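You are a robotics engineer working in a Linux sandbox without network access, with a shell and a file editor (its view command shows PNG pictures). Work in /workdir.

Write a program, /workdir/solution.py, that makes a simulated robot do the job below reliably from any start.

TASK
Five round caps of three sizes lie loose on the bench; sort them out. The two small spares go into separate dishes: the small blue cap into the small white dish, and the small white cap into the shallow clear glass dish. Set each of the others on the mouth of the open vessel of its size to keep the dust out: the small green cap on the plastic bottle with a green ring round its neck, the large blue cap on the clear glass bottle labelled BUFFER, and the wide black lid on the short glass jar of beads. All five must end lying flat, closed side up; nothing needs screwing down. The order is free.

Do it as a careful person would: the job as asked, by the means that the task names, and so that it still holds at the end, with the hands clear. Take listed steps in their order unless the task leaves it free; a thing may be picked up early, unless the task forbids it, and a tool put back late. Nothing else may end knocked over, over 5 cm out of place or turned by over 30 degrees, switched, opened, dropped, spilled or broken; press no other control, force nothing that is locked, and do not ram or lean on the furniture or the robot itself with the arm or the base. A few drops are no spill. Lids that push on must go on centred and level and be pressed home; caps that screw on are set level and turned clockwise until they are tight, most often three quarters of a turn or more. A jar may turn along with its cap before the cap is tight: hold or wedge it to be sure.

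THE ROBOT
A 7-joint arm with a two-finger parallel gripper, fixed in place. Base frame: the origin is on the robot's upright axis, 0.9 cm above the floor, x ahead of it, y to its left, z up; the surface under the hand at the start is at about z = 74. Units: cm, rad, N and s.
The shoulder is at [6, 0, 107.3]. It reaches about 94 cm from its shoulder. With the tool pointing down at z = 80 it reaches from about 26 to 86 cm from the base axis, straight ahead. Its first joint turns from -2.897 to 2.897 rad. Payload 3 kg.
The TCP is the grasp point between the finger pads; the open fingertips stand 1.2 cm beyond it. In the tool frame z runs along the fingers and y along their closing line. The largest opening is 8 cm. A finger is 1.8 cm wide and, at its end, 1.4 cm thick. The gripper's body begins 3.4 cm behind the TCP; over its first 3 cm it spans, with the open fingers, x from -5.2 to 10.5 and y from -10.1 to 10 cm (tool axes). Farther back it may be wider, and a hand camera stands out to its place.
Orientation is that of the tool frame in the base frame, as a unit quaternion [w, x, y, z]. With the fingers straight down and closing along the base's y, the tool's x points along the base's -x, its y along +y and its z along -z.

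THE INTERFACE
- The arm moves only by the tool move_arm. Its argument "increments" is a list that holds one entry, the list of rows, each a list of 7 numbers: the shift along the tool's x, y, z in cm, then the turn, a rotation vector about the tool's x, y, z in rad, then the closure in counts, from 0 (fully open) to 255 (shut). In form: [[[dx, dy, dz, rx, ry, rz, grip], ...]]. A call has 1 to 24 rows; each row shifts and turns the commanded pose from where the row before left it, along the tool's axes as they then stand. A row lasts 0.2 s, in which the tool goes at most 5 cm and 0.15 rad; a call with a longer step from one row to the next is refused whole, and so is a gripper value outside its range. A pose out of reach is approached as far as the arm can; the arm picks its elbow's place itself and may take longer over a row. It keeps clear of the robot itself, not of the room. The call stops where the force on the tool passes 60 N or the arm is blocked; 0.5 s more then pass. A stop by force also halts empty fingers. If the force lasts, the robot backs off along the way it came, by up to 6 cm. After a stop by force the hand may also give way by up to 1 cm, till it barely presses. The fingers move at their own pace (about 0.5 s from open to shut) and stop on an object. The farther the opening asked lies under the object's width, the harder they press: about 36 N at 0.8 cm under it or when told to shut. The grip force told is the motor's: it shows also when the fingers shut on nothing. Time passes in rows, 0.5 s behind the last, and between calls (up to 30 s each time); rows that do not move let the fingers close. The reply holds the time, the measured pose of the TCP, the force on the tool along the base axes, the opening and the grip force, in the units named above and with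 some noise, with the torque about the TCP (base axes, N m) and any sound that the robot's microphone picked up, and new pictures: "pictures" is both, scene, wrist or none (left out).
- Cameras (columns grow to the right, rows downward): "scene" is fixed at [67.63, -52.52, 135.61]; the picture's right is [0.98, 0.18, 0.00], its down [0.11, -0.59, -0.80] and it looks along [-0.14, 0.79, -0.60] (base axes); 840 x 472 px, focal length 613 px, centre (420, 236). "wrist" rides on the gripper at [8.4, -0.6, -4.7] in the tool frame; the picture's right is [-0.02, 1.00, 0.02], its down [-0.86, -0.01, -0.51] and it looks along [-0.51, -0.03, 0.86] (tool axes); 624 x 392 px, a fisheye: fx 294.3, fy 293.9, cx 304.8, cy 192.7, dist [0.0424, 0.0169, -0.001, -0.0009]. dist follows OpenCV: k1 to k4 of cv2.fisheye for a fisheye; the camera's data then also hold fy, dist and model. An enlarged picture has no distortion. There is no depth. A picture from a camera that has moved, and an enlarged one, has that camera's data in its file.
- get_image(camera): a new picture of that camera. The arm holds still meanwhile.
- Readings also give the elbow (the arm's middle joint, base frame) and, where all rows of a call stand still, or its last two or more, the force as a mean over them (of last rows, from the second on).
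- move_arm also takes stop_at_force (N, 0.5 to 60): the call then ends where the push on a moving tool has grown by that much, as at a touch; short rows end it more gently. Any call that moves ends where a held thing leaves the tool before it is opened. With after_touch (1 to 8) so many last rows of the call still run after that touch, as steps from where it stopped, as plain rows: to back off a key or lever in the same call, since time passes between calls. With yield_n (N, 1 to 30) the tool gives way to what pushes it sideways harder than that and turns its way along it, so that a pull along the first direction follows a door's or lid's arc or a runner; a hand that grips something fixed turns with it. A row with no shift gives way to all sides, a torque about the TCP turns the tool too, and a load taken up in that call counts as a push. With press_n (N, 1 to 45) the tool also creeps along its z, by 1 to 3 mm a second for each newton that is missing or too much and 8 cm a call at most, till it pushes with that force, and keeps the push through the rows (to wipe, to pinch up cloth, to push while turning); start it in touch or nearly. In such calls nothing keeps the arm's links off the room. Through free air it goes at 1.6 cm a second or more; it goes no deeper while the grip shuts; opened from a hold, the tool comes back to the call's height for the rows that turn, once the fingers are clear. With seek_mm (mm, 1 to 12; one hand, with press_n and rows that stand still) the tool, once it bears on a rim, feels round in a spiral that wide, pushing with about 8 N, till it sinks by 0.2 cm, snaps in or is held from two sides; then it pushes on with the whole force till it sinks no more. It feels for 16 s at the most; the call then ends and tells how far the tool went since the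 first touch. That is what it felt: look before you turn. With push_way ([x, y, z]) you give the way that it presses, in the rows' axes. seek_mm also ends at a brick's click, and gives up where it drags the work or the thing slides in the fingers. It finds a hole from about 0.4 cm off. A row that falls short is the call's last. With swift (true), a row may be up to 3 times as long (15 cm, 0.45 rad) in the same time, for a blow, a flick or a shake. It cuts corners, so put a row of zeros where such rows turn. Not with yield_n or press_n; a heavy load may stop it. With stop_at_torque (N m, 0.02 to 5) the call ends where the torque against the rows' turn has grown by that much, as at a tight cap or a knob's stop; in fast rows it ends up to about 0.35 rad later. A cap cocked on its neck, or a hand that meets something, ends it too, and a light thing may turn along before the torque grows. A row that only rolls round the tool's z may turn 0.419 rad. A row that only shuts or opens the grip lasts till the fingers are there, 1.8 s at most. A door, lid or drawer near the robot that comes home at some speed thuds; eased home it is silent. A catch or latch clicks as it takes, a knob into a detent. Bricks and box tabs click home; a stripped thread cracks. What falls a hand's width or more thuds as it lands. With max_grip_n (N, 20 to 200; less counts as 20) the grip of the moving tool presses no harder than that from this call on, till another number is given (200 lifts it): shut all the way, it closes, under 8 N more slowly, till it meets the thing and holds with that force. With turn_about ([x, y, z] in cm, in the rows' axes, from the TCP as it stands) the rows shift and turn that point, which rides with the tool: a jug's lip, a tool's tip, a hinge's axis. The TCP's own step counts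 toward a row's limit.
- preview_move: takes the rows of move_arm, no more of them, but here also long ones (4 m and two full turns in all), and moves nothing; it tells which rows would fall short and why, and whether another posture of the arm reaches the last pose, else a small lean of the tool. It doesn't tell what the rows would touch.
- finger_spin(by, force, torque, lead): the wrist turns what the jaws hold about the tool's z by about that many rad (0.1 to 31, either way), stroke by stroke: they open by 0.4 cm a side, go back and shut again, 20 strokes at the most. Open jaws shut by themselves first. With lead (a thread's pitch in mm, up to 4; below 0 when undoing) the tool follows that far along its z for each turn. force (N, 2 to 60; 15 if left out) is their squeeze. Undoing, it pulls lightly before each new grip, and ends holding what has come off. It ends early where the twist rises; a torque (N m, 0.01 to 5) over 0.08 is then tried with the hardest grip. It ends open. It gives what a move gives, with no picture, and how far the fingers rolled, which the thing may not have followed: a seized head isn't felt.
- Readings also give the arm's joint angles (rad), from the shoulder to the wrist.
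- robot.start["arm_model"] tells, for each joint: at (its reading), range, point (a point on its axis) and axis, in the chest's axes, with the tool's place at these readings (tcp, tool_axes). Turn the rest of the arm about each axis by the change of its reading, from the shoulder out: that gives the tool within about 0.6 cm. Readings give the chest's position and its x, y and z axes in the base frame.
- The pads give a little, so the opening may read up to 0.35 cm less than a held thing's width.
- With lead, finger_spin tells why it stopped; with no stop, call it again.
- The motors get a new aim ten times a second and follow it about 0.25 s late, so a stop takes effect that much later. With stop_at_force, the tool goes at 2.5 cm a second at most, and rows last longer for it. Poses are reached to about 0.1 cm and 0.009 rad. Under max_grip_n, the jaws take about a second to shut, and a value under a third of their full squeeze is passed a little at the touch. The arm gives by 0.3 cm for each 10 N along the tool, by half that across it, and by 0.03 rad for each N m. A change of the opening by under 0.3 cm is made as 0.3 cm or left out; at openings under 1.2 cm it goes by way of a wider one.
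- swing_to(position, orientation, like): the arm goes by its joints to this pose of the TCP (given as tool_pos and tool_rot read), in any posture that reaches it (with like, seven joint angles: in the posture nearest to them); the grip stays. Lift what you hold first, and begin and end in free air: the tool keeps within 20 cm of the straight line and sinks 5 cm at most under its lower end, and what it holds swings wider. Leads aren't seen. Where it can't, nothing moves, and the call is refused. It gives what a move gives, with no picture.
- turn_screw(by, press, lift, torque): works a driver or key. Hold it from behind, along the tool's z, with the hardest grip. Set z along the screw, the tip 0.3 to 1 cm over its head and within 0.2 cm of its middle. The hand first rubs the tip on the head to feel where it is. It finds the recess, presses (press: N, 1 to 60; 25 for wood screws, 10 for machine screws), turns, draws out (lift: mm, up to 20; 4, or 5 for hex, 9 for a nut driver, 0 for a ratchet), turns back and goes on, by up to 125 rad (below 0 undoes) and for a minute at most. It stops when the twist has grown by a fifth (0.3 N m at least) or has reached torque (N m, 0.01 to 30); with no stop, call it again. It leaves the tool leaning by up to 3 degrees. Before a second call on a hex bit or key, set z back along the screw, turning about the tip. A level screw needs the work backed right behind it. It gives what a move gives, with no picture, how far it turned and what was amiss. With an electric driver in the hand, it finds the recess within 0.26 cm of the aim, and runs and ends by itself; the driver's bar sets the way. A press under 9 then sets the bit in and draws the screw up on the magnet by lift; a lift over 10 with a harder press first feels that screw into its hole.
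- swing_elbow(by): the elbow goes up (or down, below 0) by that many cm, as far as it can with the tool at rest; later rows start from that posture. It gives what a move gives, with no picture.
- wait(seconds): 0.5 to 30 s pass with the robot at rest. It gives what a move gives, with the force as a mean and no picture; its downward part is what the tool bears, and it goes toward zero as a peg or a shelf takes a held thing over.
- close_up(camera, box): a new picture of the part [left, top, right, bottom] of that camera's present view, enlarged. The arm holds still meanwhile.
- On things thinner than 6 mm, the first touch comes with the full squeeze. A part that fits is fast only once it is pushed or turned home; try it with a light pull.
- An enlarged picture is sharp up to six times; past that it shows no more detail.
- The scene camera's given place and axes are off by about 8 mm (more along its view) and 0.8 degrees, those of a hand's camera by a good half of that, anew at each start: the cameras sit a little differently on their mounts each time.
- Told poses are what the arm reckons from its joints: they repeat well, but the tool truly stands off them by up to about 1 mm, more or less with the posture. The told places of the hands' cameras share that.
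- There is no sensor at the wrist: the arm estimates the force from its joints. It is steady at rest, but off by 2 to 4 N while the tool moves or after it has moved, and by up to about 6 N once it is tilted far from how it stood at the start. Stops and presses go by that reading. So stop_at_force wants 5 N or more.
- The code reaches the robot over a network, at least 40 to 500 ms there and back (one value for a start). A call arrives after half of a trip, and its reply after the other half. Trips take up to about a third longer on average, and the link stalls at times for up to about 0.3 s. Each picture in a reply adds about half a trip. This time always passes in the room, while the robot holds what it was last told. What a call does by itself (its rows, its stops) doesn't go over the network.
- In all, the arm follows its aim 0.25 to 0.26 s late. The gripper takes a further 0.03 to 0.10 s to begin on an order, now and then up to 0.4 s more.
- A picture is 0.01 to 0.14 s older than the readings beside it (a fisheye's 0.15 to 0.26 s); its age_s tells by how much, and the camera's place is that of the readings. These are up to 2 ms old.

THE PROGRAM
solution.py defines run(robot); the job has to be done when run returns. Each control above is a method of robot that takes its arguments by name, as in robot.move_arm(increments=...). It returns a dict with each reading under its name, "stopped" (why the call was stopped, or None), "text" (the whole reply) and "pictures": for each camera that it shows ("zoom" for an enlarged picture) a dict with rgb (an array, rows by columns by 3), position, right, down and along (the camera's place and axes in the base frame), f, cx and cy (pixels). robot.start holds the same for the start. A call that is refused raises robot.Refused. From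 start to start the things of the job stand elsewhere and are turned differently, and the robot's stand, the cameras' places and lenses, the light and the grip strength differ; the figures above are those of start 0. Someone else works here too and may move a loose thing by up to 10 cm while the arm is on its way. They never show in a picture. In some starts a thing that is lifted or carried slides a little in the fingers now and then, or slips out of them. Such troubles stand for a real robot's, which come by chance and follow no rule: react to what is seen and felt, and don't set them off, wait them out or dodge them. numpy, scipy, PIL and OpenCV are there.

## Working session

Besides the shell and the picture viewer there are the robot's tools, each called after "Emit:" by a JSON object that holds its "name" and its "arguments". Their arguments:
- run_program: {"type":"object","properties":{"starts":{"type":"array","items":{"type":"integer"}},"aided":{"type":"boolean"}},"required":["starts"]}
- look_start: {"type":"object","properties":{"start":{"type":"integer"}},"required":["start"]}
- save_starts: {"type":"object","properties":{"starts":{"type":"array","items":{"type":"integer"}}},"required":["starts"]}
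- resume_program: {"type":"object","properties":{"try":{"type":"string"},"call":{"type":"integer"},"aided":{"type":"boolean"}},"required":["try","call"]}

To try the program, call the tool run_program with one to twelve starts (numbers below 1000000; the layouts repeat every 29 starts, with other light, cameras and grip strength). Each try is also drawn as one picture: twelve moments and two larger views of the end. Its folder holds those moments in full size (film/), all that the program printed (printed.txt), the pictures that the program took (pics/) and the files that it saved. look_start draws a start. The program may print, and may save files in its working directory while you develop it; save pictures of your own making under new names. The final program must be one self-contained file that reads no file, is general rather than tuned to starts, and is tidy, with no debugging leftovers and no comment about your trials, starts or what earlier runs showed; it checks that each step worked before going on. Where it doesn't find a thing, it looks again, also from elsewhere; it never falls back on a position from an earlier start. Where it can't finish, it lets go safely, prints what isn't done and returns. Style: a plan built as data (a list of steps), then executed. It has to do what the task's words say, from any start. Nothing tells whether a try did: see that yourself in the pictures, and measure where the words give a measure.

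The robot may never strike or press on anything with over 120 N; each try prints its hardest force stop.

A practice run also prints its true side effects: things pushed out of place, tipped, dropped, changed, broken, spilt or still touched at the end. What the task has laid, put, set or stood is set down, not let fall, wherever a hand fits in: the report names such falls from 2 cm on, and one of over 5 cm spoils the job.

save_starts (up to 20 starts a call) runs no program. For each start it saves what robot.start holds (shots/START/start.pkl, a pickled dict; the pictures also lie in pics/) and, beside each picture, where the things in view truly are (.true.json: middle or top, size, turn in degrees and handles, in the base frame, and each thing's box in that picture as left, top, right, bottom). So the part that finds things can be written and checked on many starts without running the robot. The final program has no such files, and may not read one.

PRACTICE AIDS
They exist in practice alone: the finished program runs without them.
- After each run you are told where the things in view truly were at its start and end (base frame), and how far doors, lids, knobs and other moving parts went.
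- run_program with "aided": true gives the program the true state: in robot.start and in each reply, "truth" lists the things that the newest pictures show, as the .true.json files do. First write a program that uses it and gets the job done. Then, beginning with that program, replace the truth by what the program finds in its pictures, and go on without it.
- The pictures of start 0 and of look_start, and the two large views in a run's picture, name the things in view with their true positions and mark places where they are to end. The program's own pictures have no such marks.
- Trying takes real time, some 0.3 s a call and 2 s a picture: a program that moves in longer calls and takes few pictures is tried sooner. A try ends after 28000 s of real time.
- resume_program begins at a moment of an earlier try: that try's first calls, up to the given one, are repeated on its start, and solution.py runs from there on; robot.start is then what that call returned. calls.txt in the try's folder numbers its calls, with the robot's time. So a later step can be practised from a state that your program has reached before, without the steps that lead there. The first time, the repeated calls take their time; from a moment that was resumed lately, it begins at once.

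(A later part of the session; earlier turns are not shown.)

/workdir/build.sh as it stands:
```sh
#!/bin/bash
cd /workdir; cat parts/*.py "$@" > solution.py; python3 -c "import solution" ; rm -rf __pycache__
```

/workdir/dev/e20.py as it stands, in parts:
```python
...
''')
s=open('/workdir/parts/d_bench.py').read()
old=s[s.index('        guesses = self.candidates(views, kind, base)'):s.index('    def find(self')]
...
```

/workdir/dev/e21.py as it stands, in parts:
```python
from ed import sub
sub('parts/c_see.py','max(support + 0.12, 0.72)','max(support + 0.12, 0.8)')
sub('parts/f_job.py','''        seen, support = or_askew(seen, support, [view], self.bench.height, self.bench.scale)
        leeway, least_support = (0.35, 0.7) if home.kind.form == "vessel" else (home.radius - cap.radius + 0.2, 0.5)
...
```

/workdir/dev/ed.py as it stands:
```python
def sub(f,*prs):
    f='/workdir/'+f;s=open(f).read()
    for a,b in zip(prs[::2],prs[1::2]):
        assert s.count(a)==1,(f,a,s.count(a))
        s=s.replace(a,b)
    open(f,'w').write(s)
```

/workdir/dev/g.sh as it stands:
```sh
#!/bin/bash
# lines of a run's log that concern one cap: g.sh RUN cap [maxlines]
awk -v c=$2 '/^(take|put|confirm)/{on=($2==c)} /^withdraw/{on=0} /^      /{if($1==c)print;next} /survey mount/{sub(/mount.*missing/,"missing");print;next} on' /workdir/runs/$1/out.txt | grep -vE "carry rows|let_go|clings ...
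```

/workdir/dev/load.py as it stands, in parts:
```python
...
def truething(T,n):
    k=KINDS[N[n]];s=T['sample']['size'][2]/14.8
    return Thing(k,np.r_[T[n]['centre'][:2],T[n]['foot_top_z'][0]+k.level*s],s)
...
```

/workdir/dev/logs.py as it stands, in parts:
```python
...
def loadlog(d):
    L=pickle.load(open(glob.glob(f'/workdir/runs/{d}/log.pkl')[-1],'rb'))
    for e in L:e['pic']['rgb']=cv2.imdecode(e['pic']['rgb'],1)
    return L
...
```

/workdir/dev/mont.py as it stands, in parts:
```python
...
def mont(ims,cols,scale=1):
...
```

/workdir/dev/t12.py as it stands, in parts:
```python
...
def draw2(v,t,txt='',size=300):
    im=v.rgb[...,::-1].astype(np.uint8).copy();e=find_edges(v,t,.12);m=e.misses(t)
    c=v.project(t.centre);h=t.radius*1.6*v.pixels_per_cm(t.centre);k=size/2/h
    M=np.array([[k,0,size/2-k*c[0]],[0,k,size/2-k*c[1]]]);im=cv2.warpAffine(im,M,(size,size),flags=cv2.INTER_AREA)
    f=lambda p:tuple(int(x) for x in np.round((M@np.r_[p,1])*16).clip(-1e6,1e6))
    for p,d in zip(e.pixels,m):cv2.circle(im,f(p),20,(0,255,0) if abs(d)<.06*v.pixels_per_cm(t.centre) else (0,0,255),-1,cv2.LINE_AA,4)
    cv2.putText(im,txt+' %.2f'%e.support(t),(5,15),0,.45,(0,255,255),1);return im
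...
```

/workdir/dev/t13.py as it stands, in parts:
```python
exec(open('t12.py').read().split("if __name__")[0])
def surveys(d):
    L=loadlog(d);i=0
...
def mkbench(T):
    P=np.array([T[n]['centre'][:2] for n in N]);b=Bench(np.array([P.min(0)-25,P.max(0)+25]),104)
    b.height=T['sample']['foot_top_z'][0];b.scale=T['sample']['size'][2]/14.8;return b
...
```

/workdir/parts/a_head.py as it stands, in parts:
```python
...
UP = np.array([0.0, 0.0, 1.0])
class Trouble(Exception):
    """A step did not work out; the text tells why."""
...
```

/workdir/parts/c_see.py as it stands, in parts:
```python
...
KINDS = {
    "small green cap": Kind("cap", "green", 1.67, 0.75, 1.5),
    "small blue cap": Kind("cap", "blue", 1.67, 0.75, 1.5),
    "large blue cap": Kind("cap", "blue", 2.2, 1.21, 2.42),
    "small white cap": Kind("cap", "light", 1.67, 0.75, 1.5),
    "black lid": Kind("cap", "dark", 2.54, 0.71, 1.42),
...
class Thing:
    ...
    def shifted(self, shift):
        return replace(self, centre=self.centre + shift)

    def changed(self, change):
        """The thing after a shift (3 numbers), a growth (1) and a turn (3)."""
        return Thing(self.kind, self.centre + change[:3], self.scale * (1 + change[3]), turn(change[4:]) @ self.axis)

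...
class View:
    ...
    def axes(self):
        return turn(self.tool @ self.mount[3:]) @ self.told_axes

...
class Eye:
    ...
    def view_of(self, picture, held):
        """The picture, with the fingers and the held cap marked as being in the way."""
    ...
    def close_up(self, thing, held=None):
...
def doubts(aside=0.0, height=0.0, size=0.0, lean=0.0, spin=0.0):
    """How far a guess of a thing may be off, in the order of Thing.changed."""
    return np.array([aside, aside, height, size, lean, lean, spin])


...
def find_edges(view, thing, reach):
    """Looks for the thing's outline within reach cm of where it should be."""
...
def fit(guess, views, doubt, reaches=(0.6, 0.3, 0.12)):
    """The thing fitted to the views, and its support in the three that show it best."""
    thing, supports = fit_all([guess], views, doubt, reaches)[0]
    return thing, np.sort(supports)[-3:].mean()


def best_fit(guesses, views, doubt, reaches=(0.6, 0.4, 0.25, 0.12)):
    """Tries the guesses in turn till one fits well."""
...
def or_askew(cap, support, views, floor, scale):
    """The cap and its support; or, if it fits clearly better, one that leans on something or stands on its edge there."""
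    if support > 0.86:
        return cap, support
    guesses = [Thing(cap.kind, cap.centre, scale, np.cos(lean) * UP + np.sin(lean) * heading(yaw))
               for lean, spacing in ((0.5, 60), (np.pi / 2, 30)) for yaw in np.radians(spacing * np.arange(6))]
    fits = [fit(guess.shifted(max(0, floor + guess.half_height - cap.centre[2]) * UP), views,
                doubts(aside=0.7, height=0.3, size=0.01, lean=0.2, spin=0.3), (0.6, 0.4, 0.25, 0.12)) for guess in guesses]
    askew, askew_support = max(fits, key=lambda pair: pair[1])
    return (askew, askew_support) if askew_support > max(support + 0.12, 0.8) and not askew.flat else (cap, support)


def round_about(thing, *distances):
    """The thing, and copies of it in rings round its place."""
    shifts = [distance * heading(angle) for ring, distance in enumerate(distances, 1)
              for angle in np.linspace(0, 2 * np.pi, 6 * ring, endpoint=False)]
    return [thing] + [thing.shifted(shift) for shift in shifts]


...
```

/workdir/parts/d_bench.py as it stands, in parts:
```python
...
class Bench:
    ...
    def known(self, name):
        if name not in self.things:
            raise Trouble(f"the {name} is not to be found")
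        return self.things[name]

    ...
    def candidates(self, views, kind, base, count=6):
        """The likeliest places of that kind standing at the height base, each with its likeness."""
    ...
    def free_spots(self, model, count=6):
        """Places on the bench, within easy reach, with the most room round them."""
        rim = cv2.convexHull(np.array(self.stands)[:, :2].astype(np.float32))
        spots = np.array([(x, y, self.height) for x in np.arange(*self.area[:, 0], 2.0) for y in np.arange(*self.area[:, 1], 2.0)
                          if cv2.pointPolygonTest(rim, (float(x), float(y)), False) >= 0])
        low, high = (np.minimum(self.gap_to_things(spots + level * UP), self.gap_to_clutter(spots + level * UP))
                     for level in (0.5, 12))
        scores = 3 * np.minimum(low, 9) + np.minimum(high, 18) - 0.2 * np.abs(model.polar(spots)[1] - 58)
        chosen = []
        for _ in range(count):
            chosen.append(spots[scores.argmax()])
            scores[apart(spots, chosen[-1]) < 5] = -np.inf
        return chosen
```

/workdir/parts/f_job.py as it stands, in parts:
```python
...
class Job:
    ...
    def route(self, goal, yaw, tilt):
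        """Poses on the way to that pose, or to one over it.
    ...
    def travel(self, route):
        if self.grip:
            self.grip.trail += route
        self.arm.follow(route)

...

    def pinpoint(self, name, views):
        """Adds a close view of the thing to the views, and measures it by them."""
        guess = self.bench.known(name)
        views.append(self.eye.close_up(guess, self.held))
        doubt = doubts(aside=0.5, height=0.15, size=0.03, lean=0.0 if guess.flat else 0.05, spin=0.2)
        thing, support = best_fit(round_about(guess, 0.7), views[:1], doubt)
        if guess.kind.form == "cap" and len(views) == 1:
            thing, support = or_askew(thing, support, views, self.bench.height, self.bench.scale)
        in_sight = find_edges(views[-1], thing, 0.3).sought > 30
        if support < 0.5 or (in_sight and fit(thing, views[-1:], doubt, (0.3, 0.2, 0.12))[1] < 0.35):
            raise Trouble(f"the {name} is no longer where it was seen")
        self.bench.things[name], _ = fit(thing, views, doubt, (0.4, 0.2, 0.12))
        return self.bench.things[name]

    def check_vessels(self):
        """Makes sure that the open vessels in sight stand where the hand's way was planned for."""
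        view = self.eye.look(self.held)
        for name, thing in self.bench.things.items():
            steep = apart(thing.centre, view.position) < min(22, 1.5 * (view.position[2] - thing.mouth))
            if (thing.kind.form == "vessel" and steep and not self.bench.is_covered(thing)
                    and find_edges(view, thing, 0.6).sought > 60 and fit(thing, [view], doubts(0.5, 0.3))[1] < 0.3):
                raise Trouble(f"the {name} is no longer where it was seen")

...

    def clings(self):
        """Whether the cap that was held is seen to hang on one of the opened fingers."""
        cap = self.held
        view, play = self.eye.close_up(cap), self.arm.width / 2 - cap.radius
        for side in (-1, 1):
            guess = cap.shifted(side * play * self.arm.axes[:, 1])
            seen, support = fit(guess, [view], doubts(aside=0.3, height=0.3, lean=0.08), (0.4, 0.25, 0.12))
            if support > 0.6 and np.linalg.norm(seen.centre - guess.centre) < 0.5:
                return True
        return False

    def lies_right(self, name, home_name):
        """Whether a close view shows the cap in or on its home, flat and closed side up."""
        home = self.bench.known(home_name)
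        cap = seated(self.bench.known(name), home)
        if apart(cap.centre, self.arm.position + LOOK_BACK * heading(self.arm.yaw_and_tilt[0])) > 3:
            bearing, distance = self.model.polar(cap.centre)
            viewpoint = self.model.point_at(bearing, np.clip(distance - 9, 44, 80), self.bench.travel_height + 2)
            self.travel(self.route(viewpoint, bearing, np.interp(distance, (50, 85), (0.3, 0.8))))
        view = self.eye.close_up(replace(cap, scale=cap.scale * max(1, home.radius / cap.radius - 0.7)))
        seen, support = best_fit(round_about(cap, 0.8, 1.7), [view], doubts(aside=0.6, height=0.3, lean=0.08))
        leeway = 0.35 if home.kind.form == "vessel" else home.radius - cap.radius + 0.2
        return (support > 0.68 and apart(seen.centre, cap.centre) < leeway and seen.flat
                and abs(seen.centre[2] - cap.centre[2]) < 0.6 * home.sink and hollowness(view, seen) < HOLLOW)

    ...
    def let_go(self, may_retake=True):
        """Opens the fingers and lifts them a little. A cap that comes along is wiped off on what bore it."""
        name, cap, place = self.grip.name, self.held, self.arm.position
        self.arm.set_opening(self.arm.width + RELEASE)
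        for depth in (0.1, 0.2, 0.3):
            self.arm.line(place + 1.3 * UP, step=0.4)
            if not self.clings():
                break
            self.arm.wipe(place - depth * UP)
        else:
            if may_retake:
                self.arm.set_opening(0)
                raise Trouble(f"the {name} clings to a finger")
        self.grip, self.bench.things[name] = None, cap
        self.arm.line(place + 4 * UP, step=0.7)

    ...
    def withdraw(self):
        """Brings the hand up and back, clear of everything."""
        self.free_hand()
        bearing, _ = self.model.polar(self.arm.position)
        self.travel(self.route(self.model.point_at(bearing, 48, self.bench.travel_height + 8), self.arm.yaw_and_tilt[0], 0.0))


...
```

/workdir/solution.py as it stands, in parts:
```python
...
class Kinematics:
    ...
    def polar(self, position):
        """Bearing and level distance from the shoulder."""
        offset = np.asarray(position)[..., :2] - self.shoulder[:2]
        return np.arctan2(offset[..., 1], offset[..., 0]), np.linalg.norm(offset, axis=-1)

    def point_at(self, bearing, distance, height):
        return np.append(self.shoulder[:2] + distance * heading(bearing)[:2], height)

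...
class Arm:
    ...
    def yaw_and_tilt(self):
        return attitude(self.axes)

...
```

```bash
cd /workdir; dev/g.sh 020_start11 green 30 | tail -n +6; echo; dev/g.sh 020_start22 large 30| tail -n +3; echo; dev/g.sh 020_start23 large 30| tail -n +3; dev/g.sh 020_start23 green 30| tail -n +3; grep -E "check_grip.*sup 0.[56]" runs/020_start23/out.txt
```

```text
 pinpoint green [35.73 54.65 76.44] s=0.997 lean=0.0 err [ 0.03 -0.05] z 0.04 tilt 0 sup [0.99 0.97] pic 66 hollow 0.26
 check_grip green [35.74 54.61 78.48] s=0.997 lean=0.0 err [ 0.04 -0.09] z 0.08 tilt 0 local [-0.18 -0. 0.98] w 3.28 sup 1.00 pic 67
 pinpoint sample [27.19 74.15 88.96] s=0.999 lean=0.0 err [ 0.09 -0.05] z -0.01 tilt 0 sup [1.] pic 69
 pinpoint sample [27.19 74.15 88.99] s=0.997 lean=0.0 err [ 0.09 -0.05] z 0.01 tilt 0 sup [1. 0.98] pic 70
 check_grip green [27.21 74.14 92.78] s=0.997 lean=0.3 err [ 0.01 -0.06] z 0.08 tilt 0 local [-0.22 0.01 0.98] w 3.28 sup 0.98 pic 71
 STOP stopped in row 11: force [27.05, 74.18, 91.39] [1.2, -0.1, 1.6] 3.28
 feel True 0.93
 clings True sup 0.64 truth {'centre': [27.2, 74.1, 90.3], 'tilt': 0}
 clings True sup 0.64 truth {'centre': [27.2, 74.1, 90.3], 'tilt': 0}
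 clings True sup 0.69 truth {'centre': [27.2, 74.1, 90.3], 'tilt': 0}
 best_fit [ 0.01 -0.09 0.02] lean 0.5 sup 1.00 hollow 0.26

take large buffer | t=295 call 215 pic 54
 approach bite 1.40 tilt 20 mark 1.64 None shift [0. 0. 0.]
 pinpoint large [33.76 42.6 77.46] s=1.012 lean=0.0 err [-0.04 -0.1 ] z 0.06 tilt 0 sup [1.] pic 55 hollow 0.24
 pinpoint large [33.76 42.6 77.49] s=1.011 lean=0.0 err [-0.04 -0.1 ] z 0.09 tilt 0 sup [1. 0.92] pic 56 hollow 0.57
 check_grip large [33.73 42.56 79.49] s=1.011 lean=0.0 err [ 0.03 -0.04] z 0.09 tilt 0 local [-0.16 -0.02 0.85] w 4.37 sup 0.94 pic 57
 pinpoint buffer [44.85 75.02 89.11] s=1.014 lean=0.0 err [ 0.05 -0.08] z -0.05 tilt 0 sup [0.93] pic 59
 pinpoint buffer [44.85 75.02 89.16] s=1.010 lean=0.0 err [ 0.05 -0.08] z -0.00 tilt 0 sup [0.93 0.96] pic 60
 check_grip large [44.99 74.98 91.86] s=1.011 lean=0.1 err [ 0.09 -0.02] z 0.06 tilt 0 local [-0.14 0.04 0.86] w 4.37 sup 0.83 pic 61
 STOP stopped in row 7: force [44.72, 74.93, 91.23] [-0.7, 0.3, 0.7] 4.37
 feel True -0.02
 check_grip large [44.81 74.92 91.82] s=1.011 lean=0.1 err [ 0.01 -0.08] z 0.02 tilt 0 local [-0.17 0.02 0.89] w 4.37 sup 0.96 pic 62
 STOP stopped in row 6: force [44.82, 74.9, 91.3] [-1.7, 0.0, 2.0] 4.37
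 feel True -0.04
 check_grip large [44.97 75.05 91.79] s=1.011 lean=0.1 err [ 0.07 -0.05] z -0.01 tilt 0 local [-0.13 0.01 0.88] w 4.37 sup 0.93 pic 63
 STOP stopped in row 13: force [44.73, 75.0, 89.81] [-2.2, -0.3, -0.2] 4.37
 feel True 1.36
 best_fit [-0.03 0.06 0.01] lean 0.7 sup 1.00 hollow 0.26
 best_fit [-0.04 0.03 0.01] lean 0.5 sup 0.94 hollow 0.19

take large buffer | t=389 call 215 pic 54
 approach bite 1.40 tilt 20 mark 1.57 None shift [0. 0. 0.]
 pinpoint large [53.79 19.57 86.1 ] s=1.117 lean=0.0 err [-0.01 -0.03] z -0.00 tilt 0 sup [1.] pic 55 hollow 0.40
 pinpoint large [53.79 19.57 85.99] s=1.121 lean=0.0 err [-0.01 -0.03] z -0.11 tilt 0 sup [1. 0.81] pic 56 hollow 0.63
 check_grip large [53.85 19.45 88.06] s=1.121 lean=0.0 err [-0.05 -0.05] z -0.04 tilt 0 local [-0.04 0.02 0.92] w 4.84 sup 0.94 pic 57
 pinpoint buffer [66.7 48.16 98.99] s=1.119 lean=0.0 err [-0. -0.04] z -0.08 tilt 0 sup [0.96] pic 59
 pinpoint buffer [66.7 48.17 99.03] s=1.115 lean=0.0 err [-0. -0.03] z -0.03 tilt 0 sup [0.96 0.79] pic 60
 check_grip large [ 66.63 48.06 101.79] s=1.121 lean=0.1 err [ 0.03 -0.04] z -0.01 tilt 0 local [-0.05 0.04 0.93] w 4.84 sup 0.96 pic 61
 STOP stopped in row 17: force [66.46, 48.15, 99.59] [0.1, 0.4, 1.3] 4.84
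 feel True 1.64
 best_fit [ 0.03 0. -0.06] lean 1.1 sup 1.00 hollow 0.51
 best_fit [ 0.04 0.06 -0.1 ] lean 0.3 sup 0.96 hollow 0.33
take green sample | t=468 call 258 pic 64
 approach bite 1.40 tilt 20 mark 1.64 lay_aside shift None
 pinpoint green [44.81 17.01 85.83] s=1.054 lean=16.5 err [0.01 0.01] z 0.33 tilt 0 sup [0.72] pic 65 hollow 0.18
 pinpoint green [44.81 17.01 85.85] s=1.054 lean=16.4 err [0.01 0.01] z 0.35 tilt 0 sup [0.76 0.54] pic 66 hollow 0.20
 check_grip green [44.78 17.01 87.02] s=1.054 lean=16.4 err [-0.02 0.01] z -0.48 tilt 0 local [-0.46 0.05 1.64] w 3.64 sup 0.63 pic 67
lay_aside | t=507 call 276 pic 68
 check_grip green [50.19 16.5 87.37] s=1.054 lean=16.1 err [-0.01 0. ] z -0.53 tilt 0 local [-0.46 0.05 1.64] w 3.64 sup 0.58 pic 69
 STOP stopped in row 17: force [50.25, 16.57, 86.75] [-0.2, 0.9, 4.3] 3.64
 feel True 1.87
 approach bite 1.40 tilt 20 mark 1.64 None shift [0. 0. 0.]
 pinpoint green [50.23 16.46 85.53] s=1.116 lean=0.0 err [-0.07 0.06] z 0.03 tilt 0 sup [0.99] pic 72 hollow 0.38
 pinpoint green [50.23 16.46 85.48] s=1.118 lean=0.0 err [-0.07 0.06] z -0.02 tilt 0 sup [0.99 0.94] pic 73 hollow 0.29
 check_grip green [50.22 16.39 87.55] s=1.118 lean=0.0 err [ 0.02 -0.01] z -0.05 tilt 0 local [-0.09 0.01 0.85] w 3.64 sup 1.00 pic 74
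 pinpoint sample [60.23 35.64 99.58] s=1.118 lean=0.0 err [-0.07 0.04] z -0.01 tilt 0 sup [0.99] pic 76
 pinpoint sample [60.24 35.63 99.65] s=1.112 lean=0.0 err [-0.06 0.03] z 0.05 tilt 0 sup [1. 0.98] pic 77
 check_grip green [ 60.21 35.61 103.58] s=1.118 lean=0.6 err [0.01 0.01] z -0.02 tilt 2 local [-0.16 0.06 1.01] w 3.61 sup 0.98 pic 78
 STOP stopped in row 7: force [60.31, 35.88, 103.14] [1.0, 2.2, 1.9] 3.61
 feel True 0.04
 check_grip green [ 60.33 35.66 103.64] s=1.118 lean=0.5 err [-0.07 0.06] z -0.06 tilt 1 local [-0.14 0.02 1.05] w 3.61 sup 0.98 pic 79
 STOP stopped in row 7: force [60.3, 35.86, 103.14] [0.2, 1.6, 4.4] 3.61
 feel True 0.14
 check_grip green [ 60.32 35.63 103.68] s=1.118 lean=0.4 err [0.02 0.03] z -0.02 tilt 1 local [-0.15 0.02 1.04] w 3.61 sup 1.00 pic 80
 STOP stopped in row 13: force [60.25, 35.86, 102.15] [2.0, 0.3, 1.4] 3.61
 feel True 1.11
 best_fit [ 0.19 -0.16 -0.1 ] lean 0.7 sup 1.00 hollow 0.54
   check_grip green [44.78 17.01 87.02] s=1.054 lean=16.4 err [-0.02  0.01] z -0.48 tilt 0 local [-0.46  0.05  1.64] w 3.64 sup 0.63 pic 67
   check_grip green [50.19 16.5  87.37] s=1.054 lean=16.1 err [-0.01  0.  ] z -0.53 tilt 0 local [-0.46  0.05  1.64] w 3.64 sup 0.58 pic 69
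```

```bash
cd /workdir; head -12 runs/020_start23/out.txt | cut -c1-150; cd dev; cat > t15.py <<'E'
exec(open('t13.py').read().split("\nif __name__")[0])
V,T=list(surveys('020_start23'))[0];b=mkbench(T);n='green';ims=[]
for sc in (1,.98,.97,.96):
  for l,g in b.candidates(V,KINDS[N[n]],b.height)[:1]:
    f,s=fit(g,V,doubts(aside=.5,height=.4,size=.04));a,sa=or_askew(f,0,V,b.height,b.scale*sc)
    print('%.2f'%l,f.centre,'%.2f'%s,f.scale/b.scale,a.centre,'%.0f %.2f'%(np.degrees(a.lean),sa))
print([(round(float(l),2),g.centre) for l,g in b.candidates(V,KINDS[N[n]],b.height)])
t=truething(T,n)
ims=[draw2(v,t,str(i),200) for i,v in enumerate(V) if find_edges(v,t,.12).sought>30][:12]
L=loadlog('020_start11')
for i,e in enumerate(L):
    if e['tag'].startswith('clings') and i>70:
        v=view_of(e);t=replace(truething(e['T'],n),centre=np.array(e['T'][n]['centre']));ims.append(draw2(v,t,str(i),200))
cv2.imwrite('m1.png',mont(ims,6))
E
python3 t15.py; grep -l "clings True" ../runs/*/out.txt
```

```text
   survey mount [ 0.79  0.22 -0.74] [ 0.05 -0.06  0.08] bench 84.69 scale 1.117 missing []
      green [44.81 17.01 85.82] s=1.049 lean=15.5 err [0.01 0.01] z 0.32 tilt 0
      blue [65.53 -2.06 85.64] s=1.093 lean=0.0 err [-0.07  0.04] z 0.14 tilt 0
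      large [53.82 19.58 86.09] s=1.108 lean=0.0 err [ 0.02 -0.02] z -0.01 tilt 0
      white [46.74 30.2  85.54] s=1.120 lean=0.0 err [-0.06  0.  ] z 0.04 tilt 0
      lid [56.12  7.84 85.46] s=1.114 lean=0.0 err [0.02 0.04] z -0.04 tilt 0
      dish [71.01 -8.72 86.99] s=1.125 lean=0.0 err [-0.09 -0.02] z -0.10 tilt 0
      petri [38.36 44.79 86.08] s=1.155 lean=0.0 err [-0.04 -0.01] z -0.06 tilt 0
      sample [60.25 35.64 99.58] s=1.123 lean=0.0 err [-0.05  0.04] z 0.00 tilt 0
      buffer [66.7  48.19 98.98] s=1.115 lean=0.0 err [ 0.   -0.01] z -0.09 tilt 0
      jar [79.02 -1.03 92.8 ] s=1.120 lean=0.0 err [ 0.02 -0.03] z -0.07 tilt 0
take blue dish | t=130 call 87 pic 24
0.78 [44.81 17.01 85.59] 0.84 0.9662473158883184 [44.81 17.01 85.59] 0 0.00
0.78 [44.81 17.01 85.59] 0.84 0.9662473158883184 [44.83 16.98 85.84] 18 0.94
0.78 [44.81 17.01 85.59] 0.84 0.9662473158883184 [44.82 16.99 85.95] 31 0.95
0.78 [44.81 17.01 85.59] 0.84 0.9662473158883184 [44.84 17.   85.96] 22 0.98
[(0.78, array([44.65, 17.05, 85.54]))]
../runs/020_start11/out.txt
```

View /workdir/dev/m1.png

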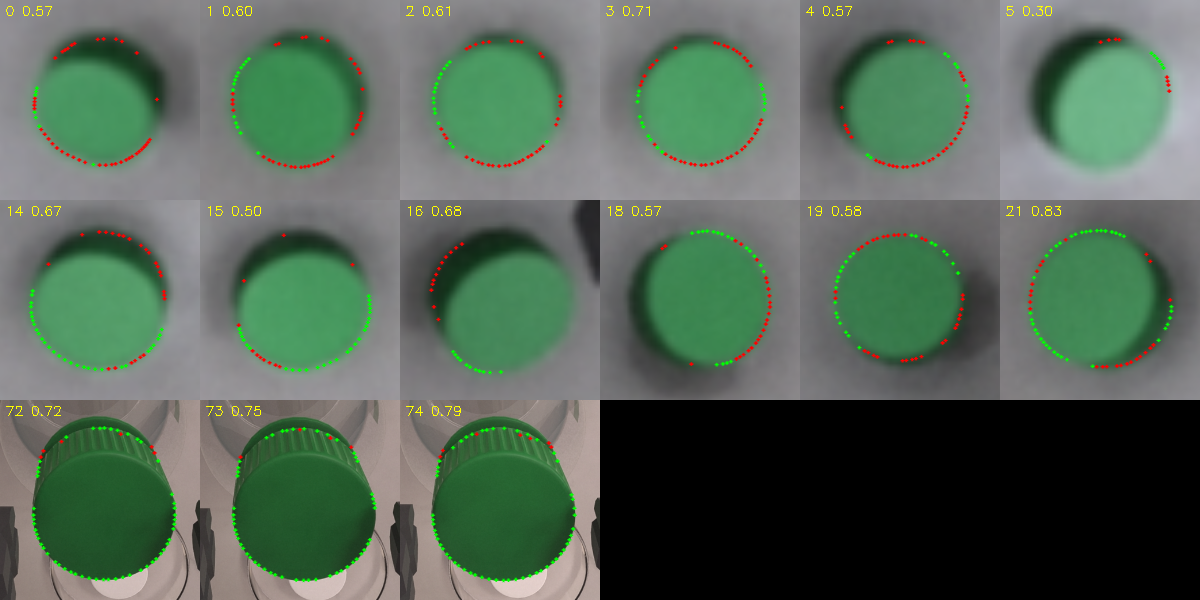

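```bash
cd /workdir/dev && cat > e22.py <<'E'
from ed import sub
sub('parts/c_see.py','max(support + 0.12, 0.8)','max(support + 0.15, 0.8)','if support > 0.86:','if support > 0.85:',
'''    def changed(self, change):''','''    def laid_flat(self):
        """A leaning cap as it would lie on the level of its lowest point."""
        return replace(self.shifted((self.depth / 2 - self.half_height) * UP), axis=np.copysign(UP, self.axis[2]))

    def changed(self, change):''')
s=open('/workdir/parts/f_job.py').read()
old=s[s.index('    def pinpoint'):s.index('    def check_vessels')]
old2=s[s.index('    def clings'):s.index('    def lies_right')]
sub('parts/f_job.py',old,'''    def pinpoint(self, name, views):
        """Adds a close view of the thing to the views, and measures it by them."""
        def doubt(thing):
            return doubts(aside=0.5, height=0.15, size=0.03, lean=0.0 if thing.flat else 0.05, spin=0.2)

        guess = self.bench.known(name)
        views.append(self.eye.close_up(guess, self.held))
        thing, support = best_fit(round_about(guess, 0.7), views[:1], doubt(guess))
        if guess.kind.form == "cap" and len(views) == 1:
            if guess.flat:
                thing, support = or_askew(thing, support, views, self.bench.height, self.bench.scale)
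            else:
                flat = replace(guess, scale=self.bench.scale).laid_flat()
                thing, support = max((thing, support), fit(flat, views, doubt(flat)), key=lambda pair: pair[1])
        in_sight = find_edges(views[-1], thing, 0.3).sought > 30
        if support < 0.5 or (in_sight and fit(thing, views[-1:], doubt(thing), (0.3, 0.2, 0.12))[1] < 0.35):
            raise Trouble(f"the {name} is no longer where it was seen")
        self.bench.things[name], _ = fit(thing, views, doubt(thing), (0.4, 0.2, 0.12))
        return self.bench.things[name]

''',old2,'''    def clings(self, released):
        """Whether the cap is seen to hang on one of the opened fingers, rather than where it was released."""
        cap = self.held
        view, play = self.eye.close_up(cap), self.arm.width / 2 - cap.radius
        _, staying = fit(released, [view], doubts(aside=0.1, height=0.1), (0.2, 0.12))
        for side in (-1, 1):
            guess = cap.shifted(side * play * self.arm.axes[:, 1])
            seen, support = fit(guess, [view], doubts(aside=0.3, height=0.3, lean=0.08), (0.4, 0.25, 0.12))
            if support > max(staying, 0.6) and np.linalg.norm(seen.centre - guess.centre) < 0.5:
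                return True
        return False

''','if not self.clings():','if not self.clings(cap):')
E
python3 e22.py; cat > t15.py <<'E'
exec(open('t12.py').read().split("if __name__")[0])
for d in sorted(x for x in os.listdir('../runs') if x[:3] in('018','020')):
  L=loadlog(d);o=d;n=None
  for i,e in enumerate(L):
    w=e['tag'].split()
    if w[0]=='pinpoint' and w[1] in list(N)[:5]:n=w[1]
    if w[0]=='clings':
        v=view_of(e);t=replace(truething(e['T'],n),centre=np.array(e['T'][n]['centre']));cap=t.shifted(1.3*UP);play=e['width']/2-t.radius
        st=fit(t,[v],doubts(.1,.1),(.2,.12))[1];c=0
        for s in(-1,1):
            g=cap.shifted(s*play*e['tool'][1][:,1]);f,su=fit(g,[v],doubts(aside=0.3, height=0.3, lean=0.08), (0.4, 0.25, 0.12))
            if np.linalg.norm(f.centre-g.centre)<.5:c=max(c,su)
        wrong=fit(t.shifted(-1.3*UP),[v],doubts(.1,.1),(.2,.12))[1]
        o+=f' | {n} {st:.2f}/{c:.2f}/{wrong:.2f}'
  print(o)
E
python3 t15.py
```

```text
018_start1 | blue 0.97/0.43/0.18 | white 0.86/0.28/0.24 | lid 0.78/0.39/0.46 | large 1.00/0.17/0.25 | green 0.90/0.34/0.21
018_start12 | blue 0.99/0.52/0.14 | blue 0.88/0.43/0.07 | white 0.89/0.38/0.31 | lid 0.83/0.44/0.33 | large 0.96/0.17/0.14 | green 0.83/0.49/0.49 | white 0.65/0.39/0.28
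018_start14 | blue 0.93/0.43/0.15 | lid 0.80/0.44/0.36 | large 0.88/0.20/0.19 | green 0.80/0.38/0.21 | white 0.80/0.40/0.25
018_start17 | blue 0.13/0.28/0.17 | blue 0.90/0.42/0.11 | white 0.80/0.41/0.11 | lid 0.67/0.35/0.39 | large 0.29/0.23/0.10 | green 0.89/0.36/0.11
018_start2 | blue 0.96/0.43/0.10 | white 0.94/0.45/0.25 | lid 0.74/0.35/0.40 | large 0.95/0.31/0.10 | green 0.81/0.37/0.19
018_start4 | blue 0.92/0.46/0.15 | white 0.98/0.35/0.36 | lid 0.71/0.39/0.43 | large 0.98/0.34/0.11 | green 0.71/0.30/0.21
020_start11 | blue 0.95/0.52/0.06 | white 0.90/0.45/0.26 | lid 0.82/0.42/0.40 | large 0.98/0.23/0.07 | green 0.86/0.65/0.19 | green 0.86/0.65/0.15 | green 0.85/0.67/0.18
020_start21 | blue 0.94/0.49/0.10 | white 0.91/0.35/0.30 | lid 0.86/0.34/0.46 | large 0.97/0.21/0.10 | green 0.86/0.46/0.54
020_start22 | blue 0.91/0.49/0.08 | white 0.87/0.41/0.30 | lid 0.72/0.40/0.26 | large 0.95/0.19/0.08 | green 0.88/0.44/0.15
020_start23 | blue 0.90/0.40/0.07 | white 0.87/0.31/0.24 | lid 0.80/0.35/0.42 | large 0.95/0.16/0.06 | green 0.99/0.32/0.10 | green 0.86/0.44/0.40
020_start26 | blue 0.99/0.42/0.05 | white 0.96/0.44/0.35 | lid 0.71/0.28/0.47 | large 0.93/0.22/0.21 | green 0.87/0.43/0.28
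020_start28 | blue 0.95/0.53/0.17 | white 0.89/0.21/0.30 | lid 0.75/0.37/0.60 | large 0.98/0.20/0.21 | green 0.81/0.39/0.57
```

```bash
cd /workdir && grep -n "def clings\|def laid_flat\|self.clings(" parts/*.py && ./build.sh && wc -l solution.py && (python3 -m pyflakes solution.py 2>&1 | head); awk 'length>125{print FILENAME": "FNR": "length}' solution.py; grep -niE "truth|debug|pickle|open\(|start [0-9]|trial" solution.py; python3 - <<'E'
import ast,re
s=open('/workdir/solution.py').read();t=ast.parse(s)
names=[n.name for n in ast.walk(t) if isinstance(n,(ast.FunctionDef,ast.ClassDef))]+[x.id for n in t.body if isinstance(n,ast.Assign) for g in n.targets for x in ast.walk(g) if isinstance(x,ast.Name)]
print('unused',[n for n in names if len(re.findall(r'\b'+n+r'\b',s))<2])
E
```

```text
parts/c_see.py:91:    def laid_flat(self):
parts/f_job.py:169:    def clings(self, released):
parts/f_job.py:231:            if not self.clings(cap):
1431 solution.py
python3.13: No module named pyflakes
solution.py: 873: 129
solution.py: 1393: 126
unused ['run']
```

```bash
cd /workdir/dev && cat > e23.py <<'E'
from ed import sub
sub('parts/d_bench.py','''        spots = np.array([(x, y, self.height) for x in np.arange(*self.area[:, 0], 2.0) for y in np.arange(*self.area[:, 1], 2.0)
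                          if cv2.pointPolygonTest(rim, (float(x), float(y)), False) >= 0])
''','''        xs, ys = (np.arange(*ends, 2.0).tolist() for ends in self.area.T)
        spots = np.array([(x, y, self.height) for x in xs for y in ys if cv2.pointPolygonTest(rim, (x, y), False) >= 0])
''')
sub('parts/f_job.py','''        bearing, _ = self.model.polar(self.arm.position)
        self.travel(self.route(self.model.point_at(bearing, 48, self.bench.travel_height + 8), self.arm.yaw_and_tilt[0], 0.0))
''','''        rest = self.model.point_at(self.model.polar(self.arm.position)[0], 48, self.bench.travel_height + 8)
        self.travel(self.route(rest, self.arm.yaw_and_tilt[0], 0.0))
''')
E
python3 e23.py && cd .. && ./build.sh && tail -5 solution.py && md5sum solution.py && cp solution.py dev/old/solution_v4.py
```

```text
        goals = [(cap, home) for cap, home in GOALS if cap not in job.placed]
        if not goals:
            print("All five caps are sorted.")
            return
    print("Not done: " + "; ".join(f"the {cap} is not on or in the {home}" for cap, home in goals))
8d1d8d6422f54737504bfc3249a196dd  solution.py
```

Emit:
{"name": "run_program", "arguments": {"starts": [2003,2005,2006,2007,2008,2009]}}

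```text
start 2003: the program ran to its end; ended at 440 s after 313 calls; force stops 0; side effects: none; picture: runs/021_start2003/film.png
truly, at the start (base frame, cm): bottle cap middle [58.3, -20.3, 85.0], turned -111.0 degrees; weighing dish middle [63.8, -15.0, 85.3], turned -23.0 degrees; bottle cap middle [61.6, 25.6, 85.0], turned -149.0 degrees; petri dish middle [83.4, 44.8, 84.8], turned 178.0 degrees; bottle cap middle [59.3, 19.0, 85.0], turned -117.0 degrees; sample bottle middle [70.4, 34.0, 92.4], turned 157.0 degrees; cap middle [60.4, 8.6, 85.5], turned -52.0 degrees; lab bottle middle [76.9, 10.5, 91.2], turned -109.0 degrees; jar lid middle [53.8, -8.0, 84.9], turned -100.0 degrees; bead jar middle [69.5, -4.5, 89.0], turned 151.0 degrees
truly, at the end (base frame, cm): bottle cap middle [63.7, -14.9, 85.4], turned -52.0 degrees; weighing dish middle [63.8, -15.0, 85.3], turned -23.0 degrees; bottle cap middle [82.2, 46.0, 85.4], turned -144.0 degrees; petri dish middle [83.4, 44.8, 84.8], turned 178.0 degrees; bottle cap middle [70.3, 34.0, 100.5], turned -108.0 degrees; sample bottle middle [70.3, 34.0, 92.4], turned 157.0 degrees; cap middle [76.9, 10.5, 98.1], turned -55.0 degrees; lab bottle middle [76.9, 10.5, 91.2], turned -109.0 degrees; jar lid middle [69.5, -4.4, 93.7], turned -58.0 degrees; bead jar middle [69.5, -4.4, 89.0], turned 151.0 degrees; conical flask middle [77.6, -19.2, 92.2], turned -86.0 degrees; lab beaker middle [81.8, -4.4, 89.3], turned -53.0 degrees
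truly, parts that move: top bench drawer slides from 0 (shut) to 496 (open) mm: 0 at the start, 0 to 0 on the way, 0 at the end; stirrer plate stir dial turns from 0 (shut) to 180 (open) degrees: 0 at the start, 0 to 0 on the way, 0 at the end; stirrer plate heat dial turns from 270 (shut) to 0 (open) degrees: 270 at the start, 270 to 270 on the way, 270 at the end; second bench drawer slides from 0 (shut) to 496 (open) mm: 0 at the start, 0 to 0 on the way, 0 at the end; lab balance tare button slides from 0 (shut) to 2 (open) mm: -0 at the start, -0 to -0 on the way, -0 at the end; lab balance side door slides from 0 (shut) to 113 (open) mm: 0 at the start, 0 to 0 on the way, 0 at the end; left glassware cupboard door turns from 0 (shut) to 108 (open) degrees: 0 at the start, 0 to 0 on the way, 0 at the end
All five caps are sorted.

start 2005: the program ran to its end; ended at 465 s after 316 calls; force stops 0; side effects: none; picture: runs/021_start2005/film.png
truly, at the start (base frame, cm): bottle cap middle [58.7, -22.4, 77.2], turned -57.0 degrees; weighing dish middle [54.6, -40.8, 77.6], turned 6.0 degrees; bottle cap middle [62.1, 22.9, 77.2], turned -35.0 degrees; petri dish middle [65.8, 32.7, 77.1], turned -95.0 degrees; bottle cap middle [59.8, 13.2, 77.2], turned -76.0 degrees; sample bottle middle [79.3, 32.9, 83.9], turned 85.0 degrees; cap middle [56.6, -2.1, 77.7], turned -38.0 degrees; lab bottle middle [71.2, 2.1, 82.9], turned 169.0 degrees; jar lid middle [59.7, -10.3, 77.1], turned -54.0 degrees; bead jar middle [70.1, -7.7, 80.8], turned -70.0 degrees
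truly, at the end (base frame, cm): bottle cap middle [54.5, -40.8, 77.6], turned -76.0 degrees; weighing dish middle [54.6, -40.8, 77.6], turned 6.0 degrees; bottle cap middle [65.8, 32.7, 77.6], turned 171.0 degrees; petri dish middle [65.8, 32.7, 77.1], turned -95.0 degrees; sample bottle middle [79.3, 33.0, 83.9], turned 85.0 degrees; cap middle [71.3, 2.1, 89.0], turned -41.0 degrees; lab bottle middle [71.3, 2.1, 82.9], turned 169.0 degrees; jar lid middle [70.1, -7.7, 85.1], turned -69.0 degrees; bead jar middle [70.1, -7.7, 80.8], turned -71.0 degrees
truly, parts that move: top bench drawer slides from 0 (shut) to 449 (open) mm: 0 at the start, 0 to 0 on the way, 0 at the end; stirrer plate heat dial turns from 270 (shut) to 0 (open) degrees: 270 at the start, 270 to 270 on the way, 270 at the end; stirrer plate stir dial turns from 0 (shut) to 180 (open) degrees: 0 at the start, 0 to 0 on the way, 0 at the end; dial turns from 0 (shut) to 355 (open) degrees: 0 at the start, 0 to 0 on the way, 0 at the end; right glassware cupboard door turns from 0 (shut) to 108 (open) degrees: 0 at the start, 0 to 0 on the way, 0 at the end; second bench drawer slides from 0 (shut) to 449 (open) mm: 0 at the start, 0 to 0 on the way, 0 at the end; third bench drawer slides from 0 (shut) to 449 (open) mm: 0 at the start, 0 to 0 on the way, 0 at the end; lab balance tare button slides from 0 (shut) to 2 (open) mm: -0 at the start, -0 to -0 on the way, -0 at the end
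All five caps are sorted.

start 2006: the program ran to its end; ended at 432 s after 315 calls; force stops 0; side effects: none; picture: runs/021_start2006/film.png
truly, at the start (base frame, cm): bottle cap middle [66.0, 2.2, 85.2], turned -95.0 degrees; weighing dish middle [79.0, 12.4, 85.6], turned 29.0 degrees; bottle cap middle [33.9, 30.4, 85.2], turned -49.0 degrees; petri dish middle [9.0, 56.8, 85.1], turned 156.0 degrees; bottle cap middle [42.2, 34.4, 85.2], turned -85.0 degrees; sample bottle middle [61.2, 57.0, 92.7], turned -173.0 degrees; cap middle [46.1, 18.7, 85.7], turned -88.0 degrees; lab bottle middle [50.8, 36.4, 91.5], turned 56.0 degrees; jar lid middle [61.3, 19.7, 85.2], turned 7.0 degrees; bead jar middle [71.0, 22.2, 89.3], turned 41.0 degrees
truly, at the end (base frame, cm): bottle cap middle [78.8, 12.6, 85.6], turned -85.0 degrees; weighing dish middle [79.0, 12.4, 85.6], turned 29.0 degrees; bottle cap middle [9.0, 56.8, 85.6], turned -7.0 degrees; petri dish middle [9.0, 56.9, 85.1], turned 156.0 degrees; bottle cap middle [61.3, 57.0, 100.8], turned -3.0 degrees; sample bottle middle [61.3, 57.0, 92.7], turned -173.0 degrees; cap middle [50.6, 36.3, 98.4], turned -73.0 degrees; lab bottle middle [50.6, 36.3, 91.5], turned 56.0 degrees; jar lid middle [70.9, 22.1, 94.1], turned -2.0 degrees; bead jar middle [70.9, 22.1, 89.3], turned 41.0 degrees; conical flask middle [84.6, 24.6, 92.5], turned -15.0 degrees; lab beaker middle [73.5, 36.8, 89.2], turned 9.0 degrees
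truly, parts that move: stirrer plate heat dial turns from 270 (shut) to 0 (open) degrees: 270 at the start, 270 to 270 on the way, 270 at the end; stirrer plate stir dial turns from 0 (shut) to 180 (open) degrees: 0 at the start, 0 to 0 on the way, 0 at the end; lab balance tare button slides from 0 (shut) to 2 (open) mm: -0 at the start, -0 to -0 on the way, -0 at the end; lab balance side door slides from 0 (shut) to 114 (open) mm: 0 at the start, 0 to 0 on the way, 0 at the end
All five caps are sorted.

start 2007: the program ran to its end; ended at 525 s after 400 calls; force stops 0; side effects: none; picture: runs/021_start2007/film.png
truly, at the start (base frame, cm): bottle cap middle [50.8, 30.3, 87.3], turned -76.0 degrees; weighing dish middle [71.2, 35.3, 87.7], turned -116.0 degrees; bottle cap middle [16.7, 66.4, 87.3], turned -75.0 degrees; petri dish middle [-1.2, 70.8, 87.2], turned -113.0 degrees; bottle cap middle [20.8, 56.1, 87.3], turned 14.0 degrees; sample bottle middle [32.0, 76.6, 94.9], turned -33.0 degrees; cap middle [31.7, 47.3, 87.9], turned -23.0 degrees; lab bottle middle [45.5, 59.5, 93.8], turned -59.0 degrees; jar lid middle [40.5, 38.0, 87.3], turned -36.0 degrees; bead jar middle [58.0, 47.5, 91.5], turned -131.0 degrees
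truly, at the end (base frame, cm): bottle cap middle [71.2, 35.3, 87.7], turned -61.0 degrees; weighing dish middle [71.2, 35.3, 87.7], turned -116.0 degrees; bottle cap middle [-1.3, 70.8, 87.7], turned -57.0 degrees; petri dish middle [-1.3, 70.8, 87.2], turned -113.0 degrees; bottle cap middle [32.0, 76.5, 103.3], turned 37.0 degrees; sample bottle middle [32.0, 76.5, 94.9], turned -33.0 degrees; cap middle [45.5, 59.5, 100.8], turned -32.0 degrees; lab bottle middle [45.5, 59.5, 93.8], turned -59.0 degrees; jar lid middle [57.9, 47.5, 96.3], turned -6.0 degrees; bead jar middle [57.9, 47.5, 91.5], turned -131.0 degrees
truly, parts that move: top bench drawer slides from 0 (shut) to 510 (open) mm: 0 at the start, 0 to 0 on the way, 0 at the end; stirrer plate stir dial turns from 0 (shut) to 180 (open) degrees: 0 at the start, 0 to 0 on the way, 0 at the end; stirrer plate heat dial turns from 270 (shut) to 0 (open) degrees: 270 at the start, 270 to 270 on the way, 270 at the end; lab balance tare button slides from 0 (shut) to 2 (open) mm: -0 at the start, -0 to -0 on the way, -0 at the end
All five caps are sorted.

start 2008: the program ran to its end; ended at 406 s after 314 calls; force stops 0; side effects: none; picture: runs/021_start2008/film.png
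truly, at the start (base frame, cm): bottle cap middle [66.5, -12.4, 76.3], turned -56.0 degrees; weighing dish middle [74.6, -13.7, 76.7], turned 38.0 degrees; bottle cap middle [65.5, 26.8, 76.3], turned -48.0 degrees; petri dish middle [75.7, 53.4, 76.2], turned 138.0 degrees; bottle cap middle [62.2, 15.7, 76.3], turned -36.0 degrees; sample bottle middle [73.7, 26.8, 83.1], turned -61.0 degrees; cap middle [61.2, 5.2, 76.8], turned -120.0 degrees; lab bottle middle [88.3, 19.5, 82.0], turned 114.0 degrees; jar lid middle [72.2, -2.9, 76.3], turned -130.0 degrees; bead jar middle [82.4, 5.3, 80.0], turned 27.0 degrees
truly, at the end (base frame, cm): bottle cap middle [75.2, -13.3, 76.7], turned 67.0 degrees; weighing dish middle [74.7, -13.7, 76.7], turned 38.0 degrees; bottle cap middle [75.7, 53.4, 76.7], turned 0.0 degrees; petri dish middle [75.7, 53.5, 76.2], turned 138.0 degrees; bottle cap middle [73.7, 26.8, 90.4], turned -30.0 degrees; sample bottle middle [73.7, 26.8, 83.1], turned -60.0 degrees; cap middle [88.3, 19.5, 88.2], turned -90.0 degrees; lab bottle middle [88.3, 19.5, 82.0], turned 114.0 degrees; jar lid middle [82.3, 5.3, 84.3], turned -106.0 degrees; bead jar middle [82.3, 5.3, 80.0], turned 27.0 degrees; conical flask middle [83.5, -20.4, 82.0], turned -87.0 degrees
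truly, parts that move: top bench drawer slides from 0 (shut) to 452 (open) mm: 0 at the start, 0 to 0 on the way, 0 at the end; stirrer plate stir dial turns from 0 (shut) to 180 (open) degrees: 0 at the start, 0 to 0 on the way, 0 at the end; stirrer plate heat dial turns from 270 (shut) to 0 (open) degrees: 270 at the start, 270 to 270 on the way, 270 at the end; lab balance tare button slides from 0 (shut) to 2 (open) mm: -0 at the start, -0 to -0 on the way, -0 at the end
All five caps are sorted.

start 2009: the program ran to its end; ended at 493 s after 330 calls; force stops 0; side effects: none; picture: runs/021_start2009/film.png
truly, at the start (base frame, cm): bottle cap middle [59.2, 24.5, 85.7], turned -67.0 degrees; weighing dish middle [74.2, 18.1, 86.1], turned -32.0 degrees; bottle cap middle [33.8, 56.7, 85.7], turned -43.0 degrees; petri dish middle [18.7, 63.6, 85.6], turned 126.0 degrees; bottle cap middle [33.0, 45.8, 85.7], turned -86.0 degrees; sample bottle middle [43.6, 58.7, 93.2], turned -82.0 degrees; cap middle [46.2, 39.3, 86.2], turned -97.0 degrees; lab bottle middle [54.6, 46.3, 92.0], turned -168.0 degrees; jar lid middle [52.6, 31.6, 85.6], turned -5.0 degrees; bead jar middle [61.2, 33.1, 89.7], turned 18.0 degrees
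truly, at the end (base frame, cm): bottle cap middle [74.2, 18.1, 86.1], turned -70.0 degrees; weighing dish middle [74.2, 18.1, 86.1], turned -32.0 degrees; bottle cap middle [18.7, 63.4, 86.1], turned -28.0 degrees; petri dish middle [18.7, 63.7, 85.6], turned 126.0 degrees; bottle cap middle [43.7, 58.7, 101.4], turned -88.0 degrees; sample bottle middle [43.7, 58.7, 93.2], turned -82.0 degrees; cap middle [54.7, 46.3, 98.9], turned -97.0 degrees; lab bottle middle [54.7, 46.3, 92.0], turned -168.0 degrees; jar lid middle [61.2, 33.2, 94.6], turned 98.0 degrees; bead jar middle [61.2, 33.2, 89.7], turned 18.0 degrees; lab beaker middle [64.6, 45.3, 90.2], turned -36.0 degrees
truly, parts that move: top bench drawer slides from 0 (shut) to 503 (open) mm: 0 at the start, 0 to 0 on the way, 0 at the end; stirrer plate heat dial turns from 270 (shut) to 0 (open) degrees: 270 at the start, 270 to 270 on the way, 270 at the end; stirrer plate stir dial turns from 0 (shut) to 180 (open) degrees: 0 at the start, 0 to 0 on the way, 0 at the end; second bench drawer slides from 0 (shut) to 503 (open) mm: 0 at the start, 0 to 0 on the way, 0 at the end; left glassware cupboard door turns from 0 (shut) to 108 (open) degrees: 0 at the start, 0 to 0 on the way, 0 at the end
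All five caps are sorted.
```

```bash
cd /workdir; ls runs/021_start2005 runs/021_start2005/film; ls runs/021_start2005/pics | grep png | tail -7; awk '{print $2,$3,$4}' runs/021_start2007/calls.txt | head -3; grep -n "close_up" runs/021_start2007/calls.txt | head -2 | cut -c1-100;  grep -n "close_up" runs/021_start2008/calls.txt | head -1 | cut -c1-100
cat > dev/endshots.py <<'E'
import sys,glob,cv2,numpy as np
rows=[]
for d in sys.argv[1:]:
    Z=sorted(glob.glob(f'/workdir/runs/{d}/pics/*zoom*.png'))[-5:]
    f=cv2.imread(sorted(glob.glob(f'/workdir/runs/{d}/film/*'))[11]);H=190
    rows.append(np.hstack([cv2.resize(cv2.imread(z),(H,H),interpolation=cv2.INTER_AREA) for z in Z]+[cv2.resize(f,(338,H),interpolation=cv2.INTER_AREA)]))
    cv2.putText(rows[-1],d[4:],(4,16),0,.55,(0,255,255),2)
cv2.imwrite('/workdir/dev/m1.png',np.vstack(rows))
E
python3 dev/endshots.py $(ls runs | grep ^021)
```

```text
runs/021_start2005:
calls.txt
film
film.png
pics
printed.txt
solution.py

runs/021_start2005/film:
00_0s.png
01_24s.png
02_45s.png
03_67s.png
04_90s.png
05_139s.png
06_164s.png
07_208s.png
08_261s.png
09_326s.png
10_383s.png
11_465s.png
328_zoom.png
336_zoom.png
341_zoom.png
344_zoom.png
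347_zoom.png
351_zoom.png
355_zoom.png
1.1 s wait
1.2 s get_image
1.4 s preview_move
179:179 223.4 s close_up
184:184 234.3 s close_up
94:94 122.4 s close_up
```

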